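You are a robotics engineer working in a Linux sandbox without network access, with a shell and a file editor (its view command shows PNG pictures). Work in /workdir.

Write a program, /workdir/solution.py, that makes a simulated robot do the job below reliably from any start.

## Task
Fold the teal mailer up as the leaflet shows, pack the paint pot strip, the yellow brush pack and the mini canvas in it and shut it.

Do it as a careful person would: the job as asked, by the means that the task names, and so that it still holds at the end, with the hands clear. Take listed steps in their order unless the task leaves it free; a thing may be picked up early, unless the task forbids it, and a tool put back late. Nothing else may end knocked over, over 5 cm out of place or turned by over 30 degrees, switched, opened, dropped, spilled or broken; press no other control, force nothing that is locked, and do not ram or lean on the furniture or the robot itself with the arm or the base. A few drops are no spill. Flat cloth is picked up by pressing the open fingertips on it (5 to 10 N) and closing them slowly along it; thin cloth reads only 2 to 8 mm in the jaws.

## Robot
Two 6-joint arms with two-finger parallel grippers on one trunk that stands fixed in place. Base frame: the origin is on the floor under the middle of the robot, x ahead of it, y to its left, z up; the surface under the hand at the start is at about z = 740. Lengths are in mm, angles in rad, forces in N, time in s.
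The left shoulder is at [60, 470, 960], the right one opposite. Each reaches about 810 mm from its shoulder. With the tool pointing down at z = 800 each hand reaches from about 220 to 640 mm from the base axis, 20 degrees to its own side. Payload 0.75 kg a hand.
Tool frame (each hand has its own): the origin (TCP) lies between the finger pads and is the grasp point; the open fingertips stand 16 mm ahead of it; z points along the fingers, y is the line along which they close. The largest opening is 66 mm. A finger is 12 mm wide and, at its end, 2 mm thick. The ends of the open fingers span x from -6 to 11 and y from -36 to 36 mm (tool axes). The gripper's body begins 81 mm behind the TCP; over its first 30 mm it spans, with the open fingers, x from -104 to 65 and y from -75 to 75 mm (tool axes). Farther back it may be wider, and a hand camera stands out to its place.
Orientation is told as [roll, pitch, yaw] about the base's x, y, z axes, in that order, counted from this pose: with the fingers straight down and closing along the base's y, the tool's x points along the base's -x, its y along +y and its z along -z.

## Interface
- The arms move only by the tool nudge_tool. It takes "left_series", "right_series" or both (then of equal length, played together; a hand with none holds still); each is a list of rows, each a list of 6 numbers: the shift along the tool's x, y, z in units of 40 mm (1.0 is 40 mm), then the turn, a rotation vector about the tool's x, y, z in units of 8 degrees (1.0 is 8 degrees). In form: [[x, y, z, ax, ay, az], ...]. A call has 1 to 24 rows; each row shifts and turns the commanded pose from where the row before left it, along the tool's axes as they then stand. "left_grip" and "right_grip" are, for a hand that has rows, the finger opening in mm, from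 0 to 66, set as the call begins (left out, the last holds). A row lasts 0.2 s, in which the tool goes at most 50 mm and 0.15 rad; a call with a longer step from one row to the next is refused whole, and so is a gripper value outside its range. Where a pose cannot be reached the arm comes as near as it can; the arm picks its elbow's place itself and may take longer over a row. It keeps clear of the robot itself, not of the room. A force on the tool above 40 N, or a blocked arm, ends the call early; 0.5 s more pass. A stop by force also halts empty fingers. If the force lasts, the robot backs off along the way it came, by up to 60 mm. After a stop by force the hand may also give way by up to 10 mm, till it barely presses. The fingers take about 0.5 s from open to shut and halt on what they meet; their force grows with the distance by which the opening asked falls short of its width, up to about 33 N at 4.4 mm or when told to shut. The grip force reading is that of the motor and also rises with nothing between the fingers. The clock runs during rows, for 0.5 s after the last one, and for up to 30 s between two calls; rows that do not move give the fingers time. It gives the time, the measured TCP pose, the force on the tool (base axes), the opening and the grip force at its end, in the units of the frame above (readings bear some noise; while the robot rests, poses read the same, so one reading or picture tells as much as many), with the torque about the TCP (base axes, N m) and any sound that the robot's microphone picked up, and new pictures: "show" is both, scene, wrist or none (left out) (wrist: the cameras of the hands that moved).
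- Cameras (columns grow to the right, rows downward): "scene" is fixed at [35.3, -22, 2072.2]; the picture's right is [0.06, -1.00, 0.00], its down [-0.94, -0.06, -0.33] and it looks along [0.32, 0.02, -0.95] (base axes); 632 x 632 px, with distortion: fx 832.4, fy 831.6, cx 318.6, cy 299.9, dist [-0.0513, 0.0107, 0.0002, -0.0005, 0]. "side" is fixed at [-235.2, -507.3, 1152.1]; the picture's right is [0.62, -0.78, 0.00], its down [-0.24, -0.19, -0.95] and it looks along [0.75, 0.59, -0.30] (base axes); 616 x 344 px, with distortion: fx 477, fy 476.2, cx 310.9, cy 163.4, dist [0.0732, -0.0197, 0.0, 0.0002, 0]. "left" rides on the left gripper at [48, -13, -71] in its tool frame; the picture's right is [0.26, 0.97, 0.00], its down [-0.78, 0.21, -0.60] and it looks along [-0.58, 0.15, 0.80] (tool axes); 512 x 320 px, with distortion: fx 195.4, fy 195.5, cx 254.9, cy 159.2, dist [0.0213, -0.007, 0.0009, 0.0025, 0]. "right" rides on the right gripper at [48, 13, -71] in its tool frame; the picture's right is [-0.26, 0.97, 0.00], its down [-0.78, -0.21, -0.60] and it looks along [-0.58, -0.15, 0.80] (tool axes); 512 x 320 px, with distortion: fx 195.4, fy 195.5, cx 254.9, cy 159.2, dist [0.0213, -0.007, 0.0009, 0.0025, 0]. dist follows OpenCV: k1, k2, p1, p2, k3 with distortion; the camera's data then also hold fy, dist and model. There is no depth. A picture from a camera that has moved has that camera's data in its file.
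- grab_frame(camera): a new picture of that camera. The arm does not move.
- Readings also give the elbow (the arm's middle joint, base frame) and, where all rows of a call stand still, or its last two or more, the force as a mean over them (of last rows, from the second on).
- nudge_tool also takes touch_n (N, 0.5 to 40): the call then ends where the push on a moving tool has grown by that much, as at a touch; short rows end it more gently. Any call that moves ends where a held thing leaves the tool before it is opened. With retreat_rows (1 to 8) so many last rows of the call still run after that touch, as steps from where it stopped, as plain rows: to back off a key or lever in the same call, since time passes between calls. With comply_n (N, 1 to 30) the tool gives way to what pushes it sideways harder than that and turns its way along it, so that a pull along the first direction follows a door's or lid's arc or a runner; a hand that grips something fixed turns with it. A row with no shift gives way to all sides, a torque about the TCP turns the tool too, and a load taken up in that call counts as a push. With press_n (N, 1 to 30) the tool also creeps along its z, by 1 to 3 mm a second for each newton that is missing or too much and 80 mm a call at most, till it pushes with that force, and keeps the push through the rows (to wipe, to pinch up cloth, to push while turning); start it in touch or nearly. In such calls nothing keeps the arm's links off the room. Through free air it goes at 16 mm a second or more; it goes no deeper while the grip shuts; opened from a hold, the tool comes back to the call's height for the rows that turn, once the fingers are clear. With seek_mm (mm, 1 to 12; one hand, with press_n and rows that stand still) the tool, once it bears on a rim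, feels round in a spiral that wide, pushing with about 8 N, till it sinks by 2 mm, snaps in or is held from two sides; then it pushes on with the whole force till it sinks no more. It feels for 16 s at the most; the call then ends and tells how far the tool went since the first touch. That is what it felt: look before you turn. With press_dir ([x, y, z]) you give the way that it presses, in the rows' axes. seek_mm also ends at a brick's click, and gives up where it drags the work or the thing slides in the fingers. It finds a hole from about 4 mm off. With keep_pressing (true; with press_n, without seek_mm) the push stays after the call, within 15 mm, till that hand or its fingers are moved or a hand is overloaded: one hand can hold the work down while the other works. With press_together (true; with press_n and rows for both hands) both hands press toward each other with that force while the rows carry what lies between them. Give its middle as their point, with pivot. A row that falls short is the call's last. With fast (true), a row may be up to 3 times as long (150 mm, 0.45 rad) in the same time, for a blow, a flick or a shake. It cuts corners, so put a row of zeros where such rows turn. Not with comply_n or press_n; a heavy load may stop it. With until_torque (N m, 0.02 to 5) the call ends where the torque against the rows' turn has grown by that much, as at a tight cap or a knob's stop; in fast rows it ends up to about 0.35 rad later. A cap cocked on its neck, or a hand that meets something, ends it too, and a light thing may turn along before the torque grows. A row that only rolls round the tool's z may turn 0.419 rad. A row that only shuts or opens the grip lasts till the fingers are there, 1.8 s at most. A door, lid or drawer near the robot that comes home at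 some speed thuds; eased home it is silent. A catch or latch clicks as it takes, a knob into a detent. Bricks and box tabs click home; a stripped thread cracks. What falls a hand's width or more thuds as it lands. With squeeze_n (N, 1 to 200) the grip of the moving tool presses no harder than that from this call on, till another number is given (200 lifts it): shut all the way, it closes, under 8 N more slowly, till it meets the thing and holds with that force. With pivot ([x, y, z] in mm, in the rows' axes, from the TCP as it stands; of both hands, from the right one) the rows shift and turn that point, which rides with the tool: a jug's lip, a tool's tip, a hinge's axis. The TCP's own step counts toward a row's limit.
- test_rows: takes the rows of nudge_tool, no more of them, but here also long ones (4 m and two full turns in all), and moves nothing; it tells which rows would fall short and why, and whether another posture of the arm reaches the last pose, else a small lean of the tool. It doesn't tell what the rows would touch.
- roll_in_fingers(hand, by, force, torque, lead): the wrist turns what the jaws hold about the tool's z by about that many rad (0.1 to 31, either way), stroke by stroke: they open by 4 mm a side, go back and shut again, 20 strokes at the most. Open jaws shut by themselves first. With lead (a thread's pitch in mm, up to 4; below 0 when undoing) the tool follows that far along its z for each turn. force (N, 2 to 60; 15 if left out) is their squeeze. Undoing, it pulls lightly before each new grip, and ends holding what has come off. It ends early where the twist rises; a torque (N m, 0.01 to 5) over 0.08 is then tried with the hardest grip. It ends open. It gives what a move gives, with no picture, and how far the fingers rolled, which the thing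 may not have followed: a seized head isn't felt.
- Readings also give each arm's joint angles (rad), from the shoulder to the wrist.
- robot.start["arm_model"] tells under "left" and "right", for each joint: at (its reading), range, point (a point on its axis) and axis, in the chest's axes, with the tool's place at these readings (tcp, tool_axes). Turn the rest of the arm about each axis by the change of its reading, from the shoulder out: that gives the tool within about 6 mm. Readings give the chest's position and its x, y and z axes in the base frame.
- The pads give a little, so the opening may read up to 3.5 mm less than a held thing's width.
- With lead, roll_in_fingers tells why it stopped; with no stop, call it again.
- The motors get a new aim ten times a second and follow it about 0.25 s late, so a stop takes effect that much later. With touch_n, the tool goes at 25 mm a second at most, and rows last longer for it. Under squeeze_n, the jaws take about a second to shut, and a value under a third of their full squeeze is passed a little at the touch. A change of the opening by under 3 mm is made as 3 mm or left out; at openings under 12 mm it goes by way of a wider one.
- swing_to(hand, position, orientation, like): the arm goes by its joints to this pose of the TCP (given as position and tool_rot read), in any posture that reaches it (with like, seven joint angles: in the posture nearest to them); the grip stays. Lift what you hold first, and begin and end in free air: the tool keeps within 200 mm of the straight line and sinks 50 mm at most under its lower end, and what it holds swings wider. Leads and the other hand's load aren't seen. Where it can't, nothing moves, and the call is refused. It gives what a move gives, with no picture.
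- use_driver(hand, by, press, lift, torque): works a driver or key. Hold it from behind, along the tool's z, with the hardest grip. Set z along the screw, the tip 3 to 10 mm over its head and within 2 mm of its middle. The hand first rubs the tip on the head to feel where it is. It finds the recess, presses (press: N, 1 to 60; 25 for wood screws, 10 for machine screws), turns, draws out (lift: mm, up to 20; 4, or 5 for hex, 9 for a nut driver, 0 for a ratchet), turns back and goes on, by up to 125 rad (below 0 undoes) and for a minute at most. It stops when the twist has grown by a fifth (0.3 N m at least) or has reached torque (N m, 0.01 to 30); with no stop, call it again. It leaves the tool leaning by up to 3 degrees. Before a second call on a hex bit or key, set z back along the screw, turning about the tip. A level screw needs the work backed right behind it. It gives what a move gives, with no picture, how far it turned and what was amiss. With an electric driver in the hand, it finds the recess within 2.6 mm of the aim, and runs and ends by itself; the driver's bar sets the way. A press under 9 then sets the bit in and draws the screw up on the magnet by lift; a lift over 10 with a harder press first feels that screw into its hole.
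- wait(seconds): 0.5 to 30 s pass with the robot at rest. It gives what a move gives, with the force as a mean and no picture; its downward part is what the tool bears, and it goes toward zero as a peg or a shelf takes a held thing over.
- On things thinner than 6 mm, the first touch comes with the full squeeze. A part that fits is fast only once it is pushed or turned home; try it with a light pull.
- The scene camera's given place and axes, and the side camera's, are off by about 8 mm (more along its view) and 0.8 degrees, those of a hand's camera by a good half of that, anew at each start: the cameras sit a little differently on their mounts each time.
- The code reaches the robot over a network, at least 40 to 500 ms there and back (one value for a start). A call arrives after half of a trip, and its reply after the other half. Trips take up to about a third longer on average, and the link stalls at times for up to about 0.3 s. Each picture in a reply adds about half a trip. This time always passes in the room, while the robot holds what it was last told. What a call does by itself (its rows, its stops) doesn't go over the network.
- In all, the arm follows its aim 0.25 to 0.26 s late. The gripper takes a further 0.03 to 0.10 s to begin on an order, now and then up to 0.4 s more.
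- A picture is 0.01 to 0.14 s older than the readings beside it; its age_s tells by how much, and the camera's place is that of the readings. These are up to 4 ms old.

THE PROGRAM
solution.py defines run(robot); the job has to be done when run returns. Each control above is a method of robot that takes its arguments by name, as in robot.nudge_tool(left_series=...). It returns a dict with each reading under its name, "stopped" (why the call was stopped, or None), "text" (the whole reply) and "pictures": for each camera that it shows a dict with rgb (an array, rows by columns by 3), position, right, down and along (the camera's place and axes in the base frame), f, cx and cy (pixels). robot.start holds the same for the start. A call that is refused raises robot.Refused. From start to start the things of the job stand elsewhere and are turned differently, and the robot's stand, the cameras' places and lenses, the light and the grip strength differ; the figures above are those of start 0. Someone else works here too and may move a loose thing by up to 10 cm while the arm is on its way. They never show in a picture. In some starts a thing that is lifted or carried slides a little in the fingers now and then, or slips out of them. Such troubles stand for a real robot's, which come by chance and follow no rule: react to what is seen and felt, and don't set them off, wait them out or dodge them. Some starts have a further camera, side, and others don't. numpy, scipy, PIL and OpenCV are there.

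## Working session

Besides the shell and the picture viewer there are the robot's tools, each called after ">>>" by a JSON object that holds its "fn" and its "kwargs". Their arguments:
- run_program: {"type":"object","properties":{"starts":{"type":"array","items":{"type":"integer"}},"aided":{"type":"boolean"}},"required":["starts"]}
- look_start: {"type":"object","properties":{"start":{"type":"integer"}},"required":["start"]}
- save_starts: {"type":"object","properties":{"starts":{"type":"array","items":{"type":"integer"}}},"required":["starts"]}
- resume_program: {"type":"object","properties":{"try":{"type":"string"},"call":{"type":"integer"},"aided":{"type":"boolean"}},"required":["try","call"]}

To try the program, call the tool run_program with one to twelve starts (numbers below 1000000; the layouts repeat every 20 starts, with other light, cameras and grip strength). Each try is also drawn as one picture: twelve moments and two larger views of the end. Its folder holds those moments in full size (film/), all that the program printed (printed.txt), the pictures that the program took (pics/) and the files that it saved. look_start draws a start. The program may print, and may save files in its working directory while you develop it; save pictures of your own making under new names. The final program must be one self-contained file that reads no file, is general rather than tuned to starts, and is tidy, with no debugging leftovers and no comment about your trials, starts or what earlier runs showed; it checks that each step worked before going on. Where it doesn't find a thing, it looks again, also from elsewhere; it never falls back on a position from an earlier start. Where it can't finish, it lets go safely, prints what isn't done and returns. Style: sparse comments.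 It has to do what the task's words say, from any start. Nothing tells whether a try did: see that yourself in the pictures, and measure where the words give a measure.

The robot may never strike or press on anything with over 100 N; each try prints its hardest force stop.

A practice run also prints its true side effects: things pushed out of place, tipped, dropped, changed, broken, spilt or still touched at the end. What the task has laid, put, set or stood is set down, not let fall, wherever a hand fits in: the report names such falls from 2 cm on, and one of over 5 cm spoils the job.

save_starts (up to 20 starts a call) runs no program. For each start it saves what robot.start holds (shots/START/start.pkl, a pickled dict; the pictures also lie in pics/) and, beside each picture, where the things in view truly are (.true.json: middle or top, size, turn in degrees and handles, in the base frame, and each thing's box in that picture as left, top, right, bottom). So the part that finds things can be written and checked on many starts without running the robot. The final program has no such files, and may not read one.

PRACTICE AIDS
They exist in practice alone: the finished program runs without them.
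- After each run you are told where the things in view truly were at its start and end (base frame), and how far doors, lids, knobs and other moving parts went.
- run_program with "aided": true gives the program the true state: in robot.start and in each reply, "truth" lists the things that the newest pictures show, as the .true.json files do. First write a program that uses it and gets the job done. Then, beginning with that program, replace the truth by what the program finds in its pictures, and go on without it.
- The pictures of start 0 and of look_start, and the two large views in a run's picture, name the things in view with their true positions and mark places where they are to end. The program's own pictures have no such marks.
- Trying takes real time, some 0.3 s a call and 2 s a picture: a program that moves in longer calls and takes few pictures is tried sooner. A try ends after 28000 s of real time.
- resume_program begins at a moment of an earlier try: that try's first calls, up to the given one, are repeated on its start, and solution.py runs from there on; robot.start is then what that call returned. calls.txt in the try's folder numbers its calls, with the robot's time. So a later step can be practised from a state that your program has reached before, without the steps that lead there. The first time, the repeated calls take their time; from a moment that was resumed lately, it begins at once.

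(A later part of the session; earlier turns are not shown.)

>>> {"fn": "run_program", "kwargs": {"starts": [16,0,1,4,6,8], "aided": true}}

```text
start 16: the program ran to its end; ended at 1266 s after 589 calls; force stops 0; side effects: none; picture: runs/070_start16/film.png
truly, at the start (base frame, mm): teal mailer middle [350.0, -20.0, 741.0], turned -93.0 degrees; paint pot strip middle [442.0, 382.0, 749.0], turned 10.0 degrees; teal mailer inside top [354.0, -20.0, 743.0], turned -93.0 degrees; yellow brush pack middle [593.0, -249.0, 748.0], turned 50.0 degrees; mini canvas middle [454.0, -358.0, 748.0], turned 92.0 degrees; teal mailer left wall top middle [360.0, 146.0, 741.0], turned to 0.0 degrees (shut 90.0, open 0.0); teal mailer left inner wall middle [362.0, 178.0, 741.0], turned to 0.0 degrees (shut 90.0, open 0.0); teal mailer left outer wall middle [358.0, 113.0, 741.0], turned to 0.0 degrees (shut 90.0, open 0.0); teal mailer left back ear middle [447.0, 102.0, 741.0], turned to 0.0 degrees (shut 90.0, open 0.0); teal mailer left front ear middle [268.0, 112.0, 741.0], turned to -0.0 degrees (shut 90.0, open 0.0); teal mailer left lid wing middle [538.0, 83.0, 741.0], turned to 0.0 degrees (shut 90.0, open 0.0); teal mailer back wall middle [441.0, -25.0, 741.0], turned to -0.0 degrees (shut 90.0, open 0.0); teal mailer right wall top middle [341.0, -185.0, 741.0], turned to 0.0 degrees (shut 90.0, open 0.0); teal mailer right inner wall middle [339.0, -218.0, 741.0], turned to 0.0 degrees (shut 90.0, open 0.0); teal mailer right outer wall middle [343.0, -153.0, 741.0], turned to 0.0 degrees (shut 90.0, open 0.0); teal mailer right back ear middle [433.0, -152.0, 741.0], turned to 0.0 degrees (shut 90.0, open 0.0)
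truly, at the end (base frame, mm): teal mailer middle [428.0, 5.0, 741.0], turned -94.0 degrees; paint pot strip middle [454.0, 4.0, 752.0], turned 86.0 degrees; teal mailer inside top [432.0, 5.0, 743.0], turned -94.0 degrees; yellow brush pack middle [413.0, 5.0, 751.0], turned 86.0 degrees; mini canvas middle [429.0, 5.0, 769.0], turned 86.0 degrees; teal mailer left wall top middle [435.0, 105.0, 801.0], turned to 81.4 degrees (shut 90.0, open 0.0); teal mailer right wall top middle [421.0, -95.0, 801.0], turned to 81.2 degrees (shut 90.0, open 0.0); teal mailer left front ear middle [400.0, 108.0, 770.0], turned to 89.5 degrees (shut 90.0, open 0.0); teal mailer left outer wall middle [435.0, 109.0, 771.0], turned to 89.6 degrees (shut 90.0, open 0.0); teal mailer right front ear middle [386.0, -92.0, 770.0], turned to 89.5 degrees (shut 90.0, open 0.0); teal mailer right outer wall middle [420.0, -98.0, 771.0], turned to 89.6 degrees (shut 90.0, open 0.0); teal mailer left inner wall middle [434.0, 101.0, 772.0], turned to 97.8 degrees (shut 90.0, open 0.0); teal mailer left lid wing middle [434.0, 96.0, 776.0], turned to 92.3 degrees (shut 90.0, open 0.0); teal mailer right inner wall middle [421.0, -91.0, 773.0], turned to 98.1 degrees (shut 90.0, open 0.0); teal mailer right lid wing middle [421.0, -84.0, 776.0], turned to 95.1 degrees (shut 90.0, open 0.0); teal mailer right back ear middle [454.0, -97.0, 769.0], turned to 89.6 degrees (shut 90.0, open 0.0)
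truly, parts that move: teal mailer left wall top turns from 90 (shut) to 0 (open) degrees: 0 at the start, -0.2 to 99.2 on the way, 81.4 at the end; teal mailer left inner wall turns from 90 (shut) to 0 (open) degrees: 0 at the start, 0 to 108.1 on the way, 97.8 at the end; teal mailer left outer wall turns from 90 (shut) to 0 (open) degrees: 0 at the start, 0 to 90.4 on the way, 89.6 at the end; teal mailer left back ear turns from 90 (shut) to 0 (open) degrees: 0 at the start, -75.3 to 139.3 on the way, 89.6 at the end; teal mailer left front ear turns from 90 (shut) to 0 (open) degrees: -0 at the start, -77.3 to 141.9 on the way, 89.5 at the end; teal mailer left lid wing turns from 90 (shut) to 0 (open) degrees: 0 at the start, -27.5 to 159 on the way, 92.3 at the end; teal mailer back wall turns from 90 (shut) to 0 (open) degrees: -0 at the start, -0.1 to 161.4 on the way, 91.2 at the end; teal mailer right wall top turns from 90 (shut) to 0 (open) degrees: 0 at the start, -0.2 to 99.6 on the way, 81.2 at the end
589 FINISHED

start 0: the program ran to its end; ended at 499 s after 261 calls; force stops 0; side effects: none; picture: runs/070_start0/film.png
truly, at the start (base frame, mm): teal mailer middle [363.0, 41.0, 741.0], turned -96.0 degrees; paint pot strip middle [504.0, 285.0, 749.0], turned -47.0 degrees; teal mailer inside top [367.0, 40.0, 743.0], turned -96.0 degrees; yellow brush pack middle [616.0, -268.0, 748.0], turned -93.0 degrees; mini canvas middle [518.0, -208.0, 748.0], turned -7.0 degrees; teal mailer left front ear middle [288.0, 177.0, 741.0], turned to -0.0 degrees (shut 90.0, open 0.0); teal mailer left outer wall middle [378.0, 173.0, 741.0], turned to 0.0 degrees (shut 90.0, open 0.0); teal mailer left wall top middle [382.0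, 205.0, 741.0], turned to 0.0 degrees (shut 90.0, open 0.0); teal mailer front wall middle [273.0, 51.0, 741.0], turned to 0.0 degrees (shut 90.0, open 0.0); teal mailer left inner wall middle [386.0, 238.0, 741.0], turned to 0.0 degrees (shut 90.0, open 0.0); teal mailer right front ear middle [260.0, -76.0, 741.0], turned to -0.0 degrees (shut 90.0, open 0.0); teal mailer left back ear middle [467.0, 157.0, 741.0], turned to 0.0 degrees (shut 90.0, open 0.0); teal mailer right wall top middle [345.0, -124.0, 741.0], turned to 0.0 degrees (shut 90.0, open 0.0); teal mailer right outer wall middle [348.0, -92.0, 741.0], turned to 0.0 degrees (shut 90.0, open 0.0); teal mailer right inner wall middle [341.0, -156.0, 741.0], turned to 0.0 degrees (shut 90.0, open 0.0); teal mailer back wall middle [454.0, 30.0, 741.0], turned to -0.0 degrees (shut 90.0, open 0.0)
truly, at the end (base frame, mm): teal mailer middle [415.0, 7.0, 741.0], turned -92.0 degrees; paint pot strip middle [456.0, 447.0, 749.0], turned 1.0 degrees; teal mailer inside top [419.0, 7.0, 743.0], turned -92.0 degrees; yellow brush pack middle [497.0, -453.0, 748.0], turned 180.0 degrees; mini canvas middle [318.0, -454.0, 748.0], turned 180.0 degrees; teal mailer right inner wall middle [409.0, -191.0, 742.0], turned to 0.1 degrees (shut 90.0, open 0.0); teal mailer left inner wall middle [422.0, 205.0, 743.0], turned to 0.1 degrees (shut 90.0, open 0.0); teal mailer right wall top middle [410.0, -158.0, 742.0], turned to -0.2 degrees (shut 90.0, open 0.0); teal mailer right lid wing middle [477.0, -109.0, 862.0], turned to 0.3 degrees (shut 90.0, open 0.0); teal mailer left wall top middle [421.0, 173.0, 742.0], turned to -0.1 degrees (shut 90.0, open 0.0); teal mailer left front ear middle [333.0, 137.0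, 754.0], turned to 0.8 degrees (shut 90.0, open 0.0); teal mailer left lid wing middle [484.0, 119.0, 862.0], turned to 2.5 degrees (shut 90.0, open 0.0); teal mailer right front ear middle [324.0, -117.0, 754.0], turned to 0.1 degrees (shut 90.0, open 0.0); teal mailer right outer wall middle [411.0, -126.0, 742.0], turned to 0.6 degrees (shut 90.0, open 0.0); teal mailer left outer wall middle [420.0, 140.0, 742.0], turned to 0.8 degrees (shut 90.0, open 0.0); teal mailer right back ear middle [493.0, -115.0, 769.0], turned to -43.7 degrees (shut 90.0, open 0.0)
truly, parts that move: teal mailer left front ear turns from 90 (shut) to 0 (open) degrees: -0 at the start, -0 to 1 on the way, 0.8 at the end; teal mailer left outer wall turns from 90 (shut) to 0 (open) degrees: 0 at the start, 0 to 2.1 on the way, 0.8 at the end; teal mailer left wall top turns from 90 (shut) to 0 (open) degrees: 0 at the start, -0.2 to 0 on the way, -0.1 at the end; teal mailer front wall turns from 90 (shut) to 0 (open) degrees: 0 at the start, 0 to 51.5 on the way, 25.2 at the end; teal mailer left inner wall turns from 90 (shut) to 0 (open) degrees: 0 at the start, 0 to 0.2 on the way, 0.1 at the end; teal mailer right front ear turns from 90 (shut) to 0 (open) degrees: -0 at the start, -0 to 0.1 on the way, 0.1 at the end; teal mailer left back ear turns from 90 (shut) to 0 (open) degrees: 0 at the start, -77.9 to 0.1 on the way, -43.8 at the end; teal mailer right wall top turns from 90 (shut) to 0 (open) degrees: 0 at the start, -0.2 to 0 on the way, -0.2 at the end
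261 HALT tries

start 1: the program ran to its end; ended at 1289 s after 625 calls; force stops 0; side effects: none; picture: runs/070_start1/film.png
truly, at the start (base frame, mm): teal mailer middle [275.0, -28.0, 741.0], turned -89.0 degrees; paint pot strip middle [431.0, 335.0, 749.0], turned 106.0 degrees; teal mailer inside top [279.0, -28.0, 743.0], turned -89.0 degrees; yellow brush pack middle [459.0, -357.0, 748.0], turned -81.0 degrees; mini canvas middle [427.0, -202.0, 748.0], turned 117.0 degrees; teal mailer left back ear middle [362.0, 101.0, 741.0], turned to 0.0 degrees (shut 90.0, open 0.0); teal mailer right back ear middle [367.0, -154.0, 741.0], turned to 0.0 degrees (shut 90.0, open 0.0); teal mailer right inner wall middle [279.0, -227.0, 741.0], turned to 0.0 degrees (shut 90.0, open 0.0); teal mailer left wall top middle [271.0, 137.0, 741.0], turned to 0.0 degrees (shut 90.0, open 0.0); teal mailer left outer wall middle [272.0, 104.0, 741.0], turned to 0.0 degrees (shut 90.0, open 0.0); teal mailer right wall top middle [278.0, -194.0, 741.0], turned to 0.0 degrees (shut 90.0, open 0.0); teal mailer left inner wall middle [270.0, 170.0, 741.0], turned to 0.0 degrees (shut 90.0, open 0.0); teal mailer right outer wall middle [278.0, -161.0, 741.0], turned to 0.0 degrees (shut 90.0, open 0.0); teal mailer right lid wing middle [459.0, -138.0, 741.0], turned to 0.0 degrees (shut 90.0, open 0.0); teal mailer left lid wing middle [454.0, 89.0, 741.0], turned to 0.0 degrees (shut 90.0, open 0.0); teal mailer left front ear middle [182.0, 97.0, 741.0], turned to -0.0 degrees (shut 90.0, open 0.0)
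truly, at the end (base frame, mm): teal mailer middle [421.0, 21.0, 741.0], turned -92.0 degrees; paint pot strip middle [451.0, 20.0, 752.0], turned 89.0 degrees; teal mailer inside top [425.0, 21.0, 743.0], turned -92.0 degrees; yellow brush pack middle [415.0, 26.0, 751.0], turned -92.0 degrees; mini canvas middle [425.0, 20.0, 769.0], turned 89.0 degrees; teal mailer left wall top middle [424.0, 121.0, 801.0], turned to 81.0 degrees (shut 90.0, open 0.0); teal mailer right wall top middle [418.0, -79.0, 801.0], turned to 80.6 degrees (shut 90.0, open 0.0); teal mailer left front ear middle [389.0, 122.0, 770.0], turned to 89.5 degrees (shut 90.0, open 0.0); teal mailer left outer wall middle [424.0, 124.0, 771.0], turned to 89.6 degrees (shut 90.0, open 0.0); teal mailer right front ear middle [383.0, -78.0, 770.0], turned to 89.5 degrees (shut 90.0, open 0.0); teal mailer left inner wall middle [424.0, 117.0, 773.0], turned to 98.2 degrees (shut 90.0, open 0.0); teal mailer right outer wall middle [418.0, -83.0, 771.0], turned to 89.6 degrees (shut 90.0, open 0.0); teal mailer left lid wing middle [423.0, 112.0, 776.0], turned to 92.9 degrees (shut 90.0, open 0.0); teal mailer right inner wall middle [418.0, -76.0, 773.0], turned to 98.6 degrees (shut 90.0, open 0.0); teal mailer right lid wing middle [418.0, -70.0, 776.0], turned to 93.4 degrees (shut 90.0, open 0.0); teal mailer left back ear middle [457.0, 120.0, 769.0], turned to 89.6 degrees (shut 90.0, open 0.0)
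truly, parts that move: teal mailer left back ear turns from 90 (shut) to 0 (open) degrees: 0 at the start, -72 to 140.1 on the way, 89.6 at the end; teal mailer right back ear turns from 90 (shut) to 0 (open) degrees: 0 at the start, -72 to 138.5 on the way, 89.6 at the end; teal mailer right inner wall turns from 90 (shut) to 0 (open) degrees: 0 at the start, 0 to 118.3 on the way, 98.6 at the end; teal mailer left wall top turns from 90 (shut) to 0 (open) degrees: 0 at the start, -0.2 to 99.4 on the way, 81 at the end; teal mailer left outer wall turns from 90 (shut) to 0 (open) degrees: 0 at the start, 0 to 90.4 on the way, 89.6 at the end; teal mailer right wall top turns from 90 (shut) to 0 (open) degrees: 0 at the start, -0.1 to 99.7 on the way, 80.6 at the end; teal mailer left inner wall turns from 90 (shut) to 0 (open) degrees: 0 at the start, 0 to 115.6 on the way, 98.2 at the end; teal mailer right outer wall turns from 90 (shut) to 0 (open) degrees: 0 at the start, 0 to 90.4 on the way, 89.6 at the end
625 FINISHED

start 4: the program ran to its end; ended at 1025 s after 450 calls; force stops 1, the hardest at 48 N; side effects: none; picture: runs/070_start4/film.png
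truly, at the start (base frame, mm): teal mailer middle [328.0, 43.0, 741.0], turned -63.0 degrees; paint pot strip middle [355.0, 326.0, 749.0], turned -169.0 degrees; teal mailer inside top [332.0, 45.0, 743.0], turned -63.0 degrees; yellow brush pack middle [410.0, -327.0, 748.0], turned 97.0 degrees; mini canvas middle [550.0, -226.0, 748.0], turned 8.0 degrees; teal mailer left outer wall middle [268.0, 162.0, 741.0], turned to 0.0 degrees (shut 90.0, open 0.0); teal mailer left back ear middle [350.0, 197.0, 741.0], turned to 0.0 degrees (shut 90.0, open 0.0); teal mailer back wall middle [409.0, 85.0, 741.0], turned to -0.0 degrees (shut 90.0, open 0.0); teal mailer left wall top middle [253.0, 191.0, 741.0], turned to 0.0 degrees (shut 90.0, open 0.0); teal mailer right front ear middle [306.0, -111.0, 741.0], turned to -0.0 degrees (shut 90.0, open 0.0); teal mailer left inner wall middle [238.0, 220.0, 741.0], turned to 0.0 degrees (shut 90.0, open 0.0); teal mailer left front ear middle [191.0, 116.0, 741.0], turned to -0.0 degrees (shut 90.0, open 0.0); teal mailer left lid wing middle [439.0, 227.0, 741.0], turned to 0.0 degrees (shut 90.0, open 0.0); teal mailer right wall top middle [403.0, -105.0, 741.0], turned to 0.0 degrees (shut 90.0, open 0.0); teal mailer front wall middle [247.0, 2.0, 741.0], turned to 0.0 degrees (shut 90.0, open 0.0); teal mailer right inner wall middle [418.0, -133.0, 741.0], turned to 0.0 degrees (shut 90.0, open 0.0)
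truly, at the end (base frame, mm): teal mailer middle [422.0, 16.0, 741.0], turned -87.0 degrees; paint pot strip middle [452.0, 451.0, 749.0], turned 0.0 degrees; teal mailer inside top [426.0, 16.0, 743.0], turned -87.0 degrees; yellow brush pack middle [494.0, -450.0, 748.0], turned 0.0 degrees; mini canvas middle [316.0, -449.0, 748.0], turned 180.0 degrees; teal mailer right inner wall middle [430.0, -145.0, 798.0], turned to 1.2 degrees (shut 90.0, open 0.0); teal mailer right wall top middle [430.0, -142.0, 766.0], turned to 62.9 degrees (shut 90.0, open 0.0); teal mailer left lid wing middle [481.0, 133.0, 862.0], turned to 3.7 degrees (shut 90.0, open 0.0); teal mailer left wall top middle [417.0, 116.0, 801.0], turned to 81.2 degrees (shut 90.0, open 0.0); teal mailer right lid wing middle [493.0, -94.0, 862.0], turned to 0.2 degrees (shut 90.0, open 0.0); teal mailer left front ear middle [384.0, 115.0, 769.0], turned to 89.6 degrees (shut 90.0, open 0.0); teal mailer right front ear middle [393.0, -88.0, 769.0], turned to 84.6 degrees (shut 90.0, open 0.0); teal mailer right outer wall middle [429.0, -115.0, 752.0], turned to 20.7 degrees (shut 90.0, open 0.0); teal mailer left outer wall middle [417.0, 120.0, 771.0], turned to 89.6 degrees (shut 90.0, open 0.0); teal mailer left inner wall middle [417.0, 113.0, 773.0], turned to 98.0 degrees (shut 90.0, open 0.0); teal mailer left back ear middle [452.0, 118.0, 771.0], turned to 89.5 degrees (shut 90.0, open 0.0)
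truly, parts that move: teal mailer left outer wall turns from 90 (shut) to 0 (open) degrees: 0 at the start, 0 to 90.4 on the way, 89.6 at the end; teal mailer left back ear turns from 90 (shut) to 0 (open) degrees: 0 at the start, -77.8 to 143.6 on the way, 89.5 at the end; teal mailer back wall turns from 90 (shut) to 0 (open) degrees: -0 at the start, -0.1 to 162.1 on the way, 88.2 at the end; teal mailer left wall top turns from 90 (shut) to 0 (open) degrees: 0 at the start, -0.2 to 99.5 on the way, 81.2 at the end; teal mailer right front ear turns from 90 (shut) to 0 (open) degrees: -0 at the start, -75.1 to 144 on the way, 84.6 at the end; teal mailer left inner wall turns from 90 (shut) to 0 (open) degrees: 0 at the start, 0 to 111.6 on the way, 98 at the end; teal mailer left front ear turns from 90 (shut) to 0 (open) degrees: -0 at the start, -75.1 to 135.9 on the way, 89.6 at the end; teal mailer left lid wing turns from 90 (shut) to 0 (open) degrees: 0 at the start, -28.2 to 80.2 on the way, 3.7 at the end
Trouble with the right side wall: stopped in row 3 (right hand): the force on the tool passed its limit at 48 N (the readings are from after the stop); the commanded pose is now the measured one
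450 HALT tries

start 6: the program ran to its end; ended at 1277 s after 587 calls; force stops 0; side effects: none; picture: runs/070_start6/film.png
truly, at the start (base frame, mm): teal mailer middle [323.0, 116.0, 741.0], turned -97.0 degrees; paint pot strip middle [722.0, 313.0, 749.0], turned 153.0 degrees; teal mailer inside top [327.0, 115.0, 743.0], turned -97.0 degrees; yellow brush pack middle [577.0, -181.0, 748.0], turned -154.0 degrees; mini canvas middle [369.0, -283.0, 748.0], turned -173.0 degrees; teal mailer right inner wall middle [298.0, -81.0, 741.0], turned to 0.0 degrees (shut 90.0, open 0.0); teal mailer back wall middle [414.0, 104.0, 741.0], turned to -0.0 degrees (shut 90.0, open 0.0); teal mailer front wall middle [233.0, 127.0, 741.0], turned to 0.0 degrees (shut 90.0, open 0.0); teal mailer right wall top middle [302.0, -49.0, 741.0], turned to 0.0 degrees (shut 90.0, open 0.0); teal mailer left outer wall middle [341.0, 248.0, 741.0], turned to 0.0 degrees (shut 90.0, open 0.0); teal mailer right outer wall middle [306.0, -16.0, 741.0], turned to 0.0 degrees (shut 90.0, open 0.0); teal mailer left back ear middle [429.0, 230.0, 741.0], turned to 0.0 degrees (shut 90.0, open 0.0); teal mailer left front ear middle [251.0, 253.0, 741.0], turned to -0.0 degrees (shut 90.0, open 0.0); teal mailer right back ear middle [396.0, -22.0, 741.0], turned to 0.0 degrees (shut 90.0, open 0.0); teal mailer left wall top middle [345.0, 280.0, 741.0], turned to 0.0 degrees (shut 90.0, open 0.0); teal mailer right front ear middle [218.0, 1.0, 741.0], turned to -0.0 degrees (shut 90.0, open 0.0)
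truly, at the end (base frame, mm): teal mailer middle [405.0, 7.0, 741.0], turned -95.0 degrees; paint pot strip middle [432.0, 3.0, 752.0], turned -96.0 degrees; teal mailer inside top [409.0, 7.0, 743.0], turned -95.0 degrees; yellow brush pack middle [391.0, -1.0, 751.0], turned -96.0 degrees; mini canvas middle [406.0, 11.0, 769.0], turned -96.0 degrees; teal mailer left wall top middle [414.0, 107.0, 801.0], turned to 81.0 degrees (shut 90.0, open 0.0); teal mailer right wall top middle [396.0, -93.0, 801.0], turned to 80.8 degrees (shut 90.0, open 0.0); teal mailer left front ear middle [379.0, 110.0, 770.0], turned to 89.5 degrees (shut 90.0, open 0.0); teal mailer left outer wall middle [414.0, 110.0, 771.0], turned to 89.6 degrees (shut 90.0, open 0.0); teal mailer right outer wall middle [396.0, -96.0, 771.0], turned to 89.6 degrees (shut 90.0, open 0.0); teal mailer right front ear middle [361.0, -89.0, 770.0], turned to 89.5 degrees (shut 90.0, open 0.0); teal mailer left inner wall middle [414.0, 103.0, 773.0], turned to 98.2 degrees (shut 90.0, open 0.0); teal mailer left lid wing middle [413.0, 99.0, 776.0], turned to 89.8 degrees (shut 90.0, open 0.0); teal mailer right inner wall middle [396.0, -89.0, 773.0], turned to 98.5 degrees (shut 90.0, open 0.0); teal mailer right lid wing middle [396.0, -84.0, 776.0], turned to 90.3 degrees (shut 90.0, open 0.0); teal mailer right back ear middle [429.0, -95.0, 769.0], turned to 89.6 degrees (shut 90.0, open 0.0)
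truly, parts that move: teal mailer right inner wall turns from 90 (shut) to 0 (open) degrees: 0 at the start, 0 to 109.7 on the way, 98.5 at the end; teal mailer back wall turns from 90 (shut) to 0 (open) degrees: -0 at the start, -0.1 to 162 on the way, 91.3 at the end; teal mailer front wall turns from 90 (shut) to 0 (open) degrees: 0 at the start, 0 to 161.3 on the way, 89.1 at the end; teal mailer right wall top turns from 90 (shut) to 0 (open) degrees: 0 at the start, -0.2 to 99.6 on the way, 80.8 at the end; teal mailer left outer wall turns from 90 (shut) to 0 (open) degrees: 0 at the start, 0 to 90.4 on the way, 89.6 at the end; teal mailer right outer wall turns from 90 (shut) to 0 (open) degrees: 0 at the start, -0.1 to 90.4 on the way, 89.6 at the end; teal mailer left back ear turns from 90 (shut) to 0 (open) degrees: 0 at the start, -77.6 to 137.6 on the way, 89.6 at the end; teal mailer left front ear turns from 90 (shut) to 0 (open) degrees: -0 at the start, -73.3 to 142 on the way, 89.5 at the end
587 FINISHED

start 8: the program ran to its end; ended at 1213 s after 634 calls; force stops 0; side effects: none; picture: runs/070_start8/film.png
truly, at the start (base frame, mm): teal mailer middle [281.0, 109.0, 741.0], turned -75.0 degrees; paint pot strip middle [534.0, 475.0, 749.0], turned 169.0 degrees; teal mailer inside top [284.0, 110.0, 743.0], turned -75.0 degrees; yellow brush pack middle [481.0, -166.0, 748.0], turned -77.0 degrees; mini canvas middle [264.0, -251.0, 748.0], turned 25.0 degrees; teal mailer left back ear middle [335.0, 254.0, 741.0], turned to 0.0 degrees (shut 90.0, open 0.0); teal mailer left lid wing middle [427.0, 265.0, 741.0], turned to 0.0 degrees (shut 90.0, open 0.0); teal mailer left outer wall middle [247.0,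 237.0, 741.0], turned to 0.0 degrees (shut 90.0, open 0.0); teal mailer left wall top middle [238.0, 269.0, 741.0], turned to 0.0 degrees (shut 90.0, open 0.0); teal mailer back wall middle [369.0, 132.0, 741.0], turned to -0.0 degrees (shut 90.0, open 0.0); teal mailer left inner wall middle [230.0, 300.0, 741.0], turned to 0.0 degrees (shut 90.0, open 0.0); teal mailer lid middle [455.0, 154.0, 741.0], turned to -0.0 degrees (shut 90.0, open 0.0); teal mailer tuck flap middle [538.0, 176.0, 741.0], turned to -0.0 degrees (shut 90.0, open 0.0); teal mailer right wall top middle [323.0, -52.0, 741.0], turned to 0.0 degrees (shut 90.0, open 0.0); teal mailer right outer wall middle [314.0, -20.0, 741.0], turned to 0.0 degrees (shut 90.0, open 0.0); teal mailer right inner wall middle [331.0, -83.0, 741.0], turned to 0.0 degrees (shut 90.0, open 0.0)
truly, at the end (base frame, mm): teal mailer middle [420.0, 19.0, 741.0], turned -95.0 degrees; paint pot strip middle [450.0, 18.0, 752.0], turned 85.0 degrees; teal mailer inside top [424.0, 19.0, 743.0], turned -95.0 degrees; yellow brush pack middle [407.0, 12.0, 751.0], turned -94.0 degrees; mini canvas middle [421.0, 26.0, 769.0], turned 87.0 degrees; teal mailer left wall top middle [428.0, 119.0, 801.0], turned to 80.6 degrees (shut 90.0, open 0.0); teal mailer right wall top middle [412.0, -81.0, 801.0], turned to 81.6 degrees (shut 90.0, open 0.0); teal mailer left front ear middle [394.0, 122.0, 770.0], turned to 89.5 degrees (shut 90.0, open 0.0); teal mailer left outer wall middle [428.0, 122.0, 771.0], turned to 89.6 degrees (shut 90.0, open 0.0); teal mailer right outer wall middle [411.0, -84.0, 771.0], turned to 89.6 degrees (shut 90.0, open 0.0); teal mailer left inner wall middle [428.0, 115.0, 773.0], turned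 to 98.6 degrees (shut 90.0, open 0.0); teal mailer right front ear middle [377.0, -78.0, 770.0], turned to 89.5 degrees (shut 90.0, open 0.0); teal mailer left lid wing middle [427.0, 111.0, 776.0], turned to 90.4 degrees (shut 90.0, open 0.0); teal mailer right inner wall middle [412.0, -77.0, 772.0], turned to 97.7 degrees (shut 90.0, open 0.0); teal mailer right lid wing middle [412.0, -72.0, 776.0], turned to 91.7 degrees (shut 90.0, open 0.0); teal mailer right back ear middle [445.0, -83.0, 769.0], turned to 89.6 degrees (shut 90.0, open 0.0)
truly, parts that move: teal mailer left back ear turns from 90 (shut) to 0 (open) degrees: 0 at the start, -78.3 to 142 on the way, 89.6 at the end; teal mailer left lid wing turns from 90 (shut) to 0 (open) degrees: 0 at the start, -29.2 to 156.6 on the way, 90.4 at the end; teal mailer left outer wall turns from 90 (shut) to 0 (open) degrees: 0 at the start, 0 to 90.4 on the way, 89.6 at the end; teal mailer left wall top turns from 90 (shut) to 0 (open) degrees: 0 at the start, -0.2 to 99.5 on the way, 80.6 at the end; teal mailer back wall turns from 90 (shut) to 0 (open) degrees: -0 at the start, -0.1 to 162.2 on the way, 91.2 at the end; teal mailer left inner wall turns from 90 (shut) to 0 (open) degrees: 0 at the start, 0 to 117 on the way, 98.6 at the end; teal mailer lid turns from 90 (shut) to 0 (open) degrees: -0 at the start, -6.4 to 91 on the way, 91 at the end; teal mailer tuck flap turns from 90 (shut) to 0 (open) degrees: -0 at the start, -0 to 127.1 on the way, 88.6 at the end
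634 FINISHED
```

```bash
cd /workdir; dev/sum 070_start0 070_start4; for s in 16 1 6 8; do dev/sum 070_start$s | awk '{k=$2 $3 $4; sub(/\[.*/,"",k); if(k==p || /TROUBLE|STOP|SOUND|REFUSED|==/) {if(k==p) print q; print}; p=k; q=$0}'; done
```

```text
== 070_start0
13 cal [361.4 43.8 -6.5] [-1.9 3.2 -0. ]
37 aside paint pot st [361 43 -7] err[0 1 1] 
67 aside yellow brush [361 43 -7] err[0 1 1] 
89 aside mini canvas [362 43 -6] err[0 1 0] 
100 placing blank [330 1 1] err[0 0 0] 
123 raising wing [332 1 1] err[-1 1 0] llw=39/34
174 back wall [329 2 -3] err[0 1 0] bw=89/88 lbe=-44/-43 llw=5/5 rbe=-44/-42
185 placing blank agai [408 11 0] err[0 0 0] 
212 creasing front wal [410 12 -1] err[-1 0 0] fw=26/8
236 creasing front wal [412 12 -2] err[-1 1 0] fw=24/6
261 creasing front wal [414 10 -2] err[0 0 0] fw=25/7
261 HALT tries
== 070_start4
13 cal [329.8 42.6 26.7] [1.6 0.7 -0.2]
38 aside paint pot st [330 43 27] err[0 0 0] 
43 locate ybp [409. -329. 97.] err [-1. 1.] 0 5
62 aside yellow brush [330 43 27] err[0 0 0] 
85 aside mini canvas [330 43 27] err[0 0 0] 
99 placing blank [330 -4 1] err[0 1 -1] 
122 raising wing [331 -4 1] err[0 0 0] llw=42/37
167 back wall [328 -1 -3] err[0 -1 0] bw=88/87 lbe=-44/-48 llw=5/5 rbe=-44/-45
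178 placing blank agai [412 10 0] err[0 0 -1] 
208 creasing front wal [413 9 1] err[-1 0 0] fw=25/21
239 front wall [417 9 -1] err[0 0 0] fw=95/95 lfe=-38/-40 rfe=-38/-39
274 right ears [422 8 1] err[0 0 0] rfe=70/81 rbe=78/83
309 left ears [423 10 1] err[0 -1 0] lfe=79/81 lbe=83/85
342 left side wall [422 12 0] err[0 -1 0] lfe=90/90 lbe=90/89 low=90/89 lwt=81/85 liw=98/96 rfe=70/83
359 STOP ['fold_side_wall', 'seat_wall'] stopped in row 3 (right hand): the force on the tool passed its limit at 48 N (the reading
 360 TROUBLE stopped in row 3 (right hand): the force on the tool passed its limit at 48 N (t [('fold_side_wall', 1228), ('seat_wall', 1276)]
372 right side wall [437 44 -3] err[0 -1 0] rfe=84/85 row=29/28 rwt=63/42 riw=2/26
417 right side wall [419 14 1] err[0 -1 0] rfe=84/3 rbe=78/9 row=20/20 rwt=63/44 riw=1/22
450 right side wall [424 16 3] err[0 -1 0] rfe=85/1 rbe=78/13 rwt=63/24 riw=1/16
450 HALT tries
== 070_start16
== 070_start1
438 packing yellow bru [413 12 0] err[1 1 0] item [-12. -12.] yaw 0 z11 tilt 0
467 packing yellow bru [407 11 0] err[1 1 0] item [-6. 6.] yaw 0 z11 tilt 0
== 070_start6
== 070_start8
96 raising wing [334 6 -3] err[0 0 0] 
119 raising wing [335 7 -4] err[1 0 0] llw=42/38
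209 creasing front wal [416 17 -8] err[2 1 0] fw=7/7
235 creasing front wal [417 17 -7] err[1 0 0] fw=25/21
```

```bash
cd /workdir && ls && wc -l src/*.py && ls runs 2>/dev/null | tail -5
```

```text
dev
old
pics
runs
shots
solution.py
src
start0
tmp
  333 src/a_core.py
  231 src/b_0vision.py
  102 src/b_1mailer.py
   90 src/b_2items.py
  151 src/c_job.py
  129 src/d_hands.py
  143 src/dbg.py
  259 src/e_fold.py
  187 src/f_pack.py
  118 src/g_lid.py
   72 src/h_job.py
 1815 total
070_start1
070_start16
070_start4
070_start6
070_start8
```

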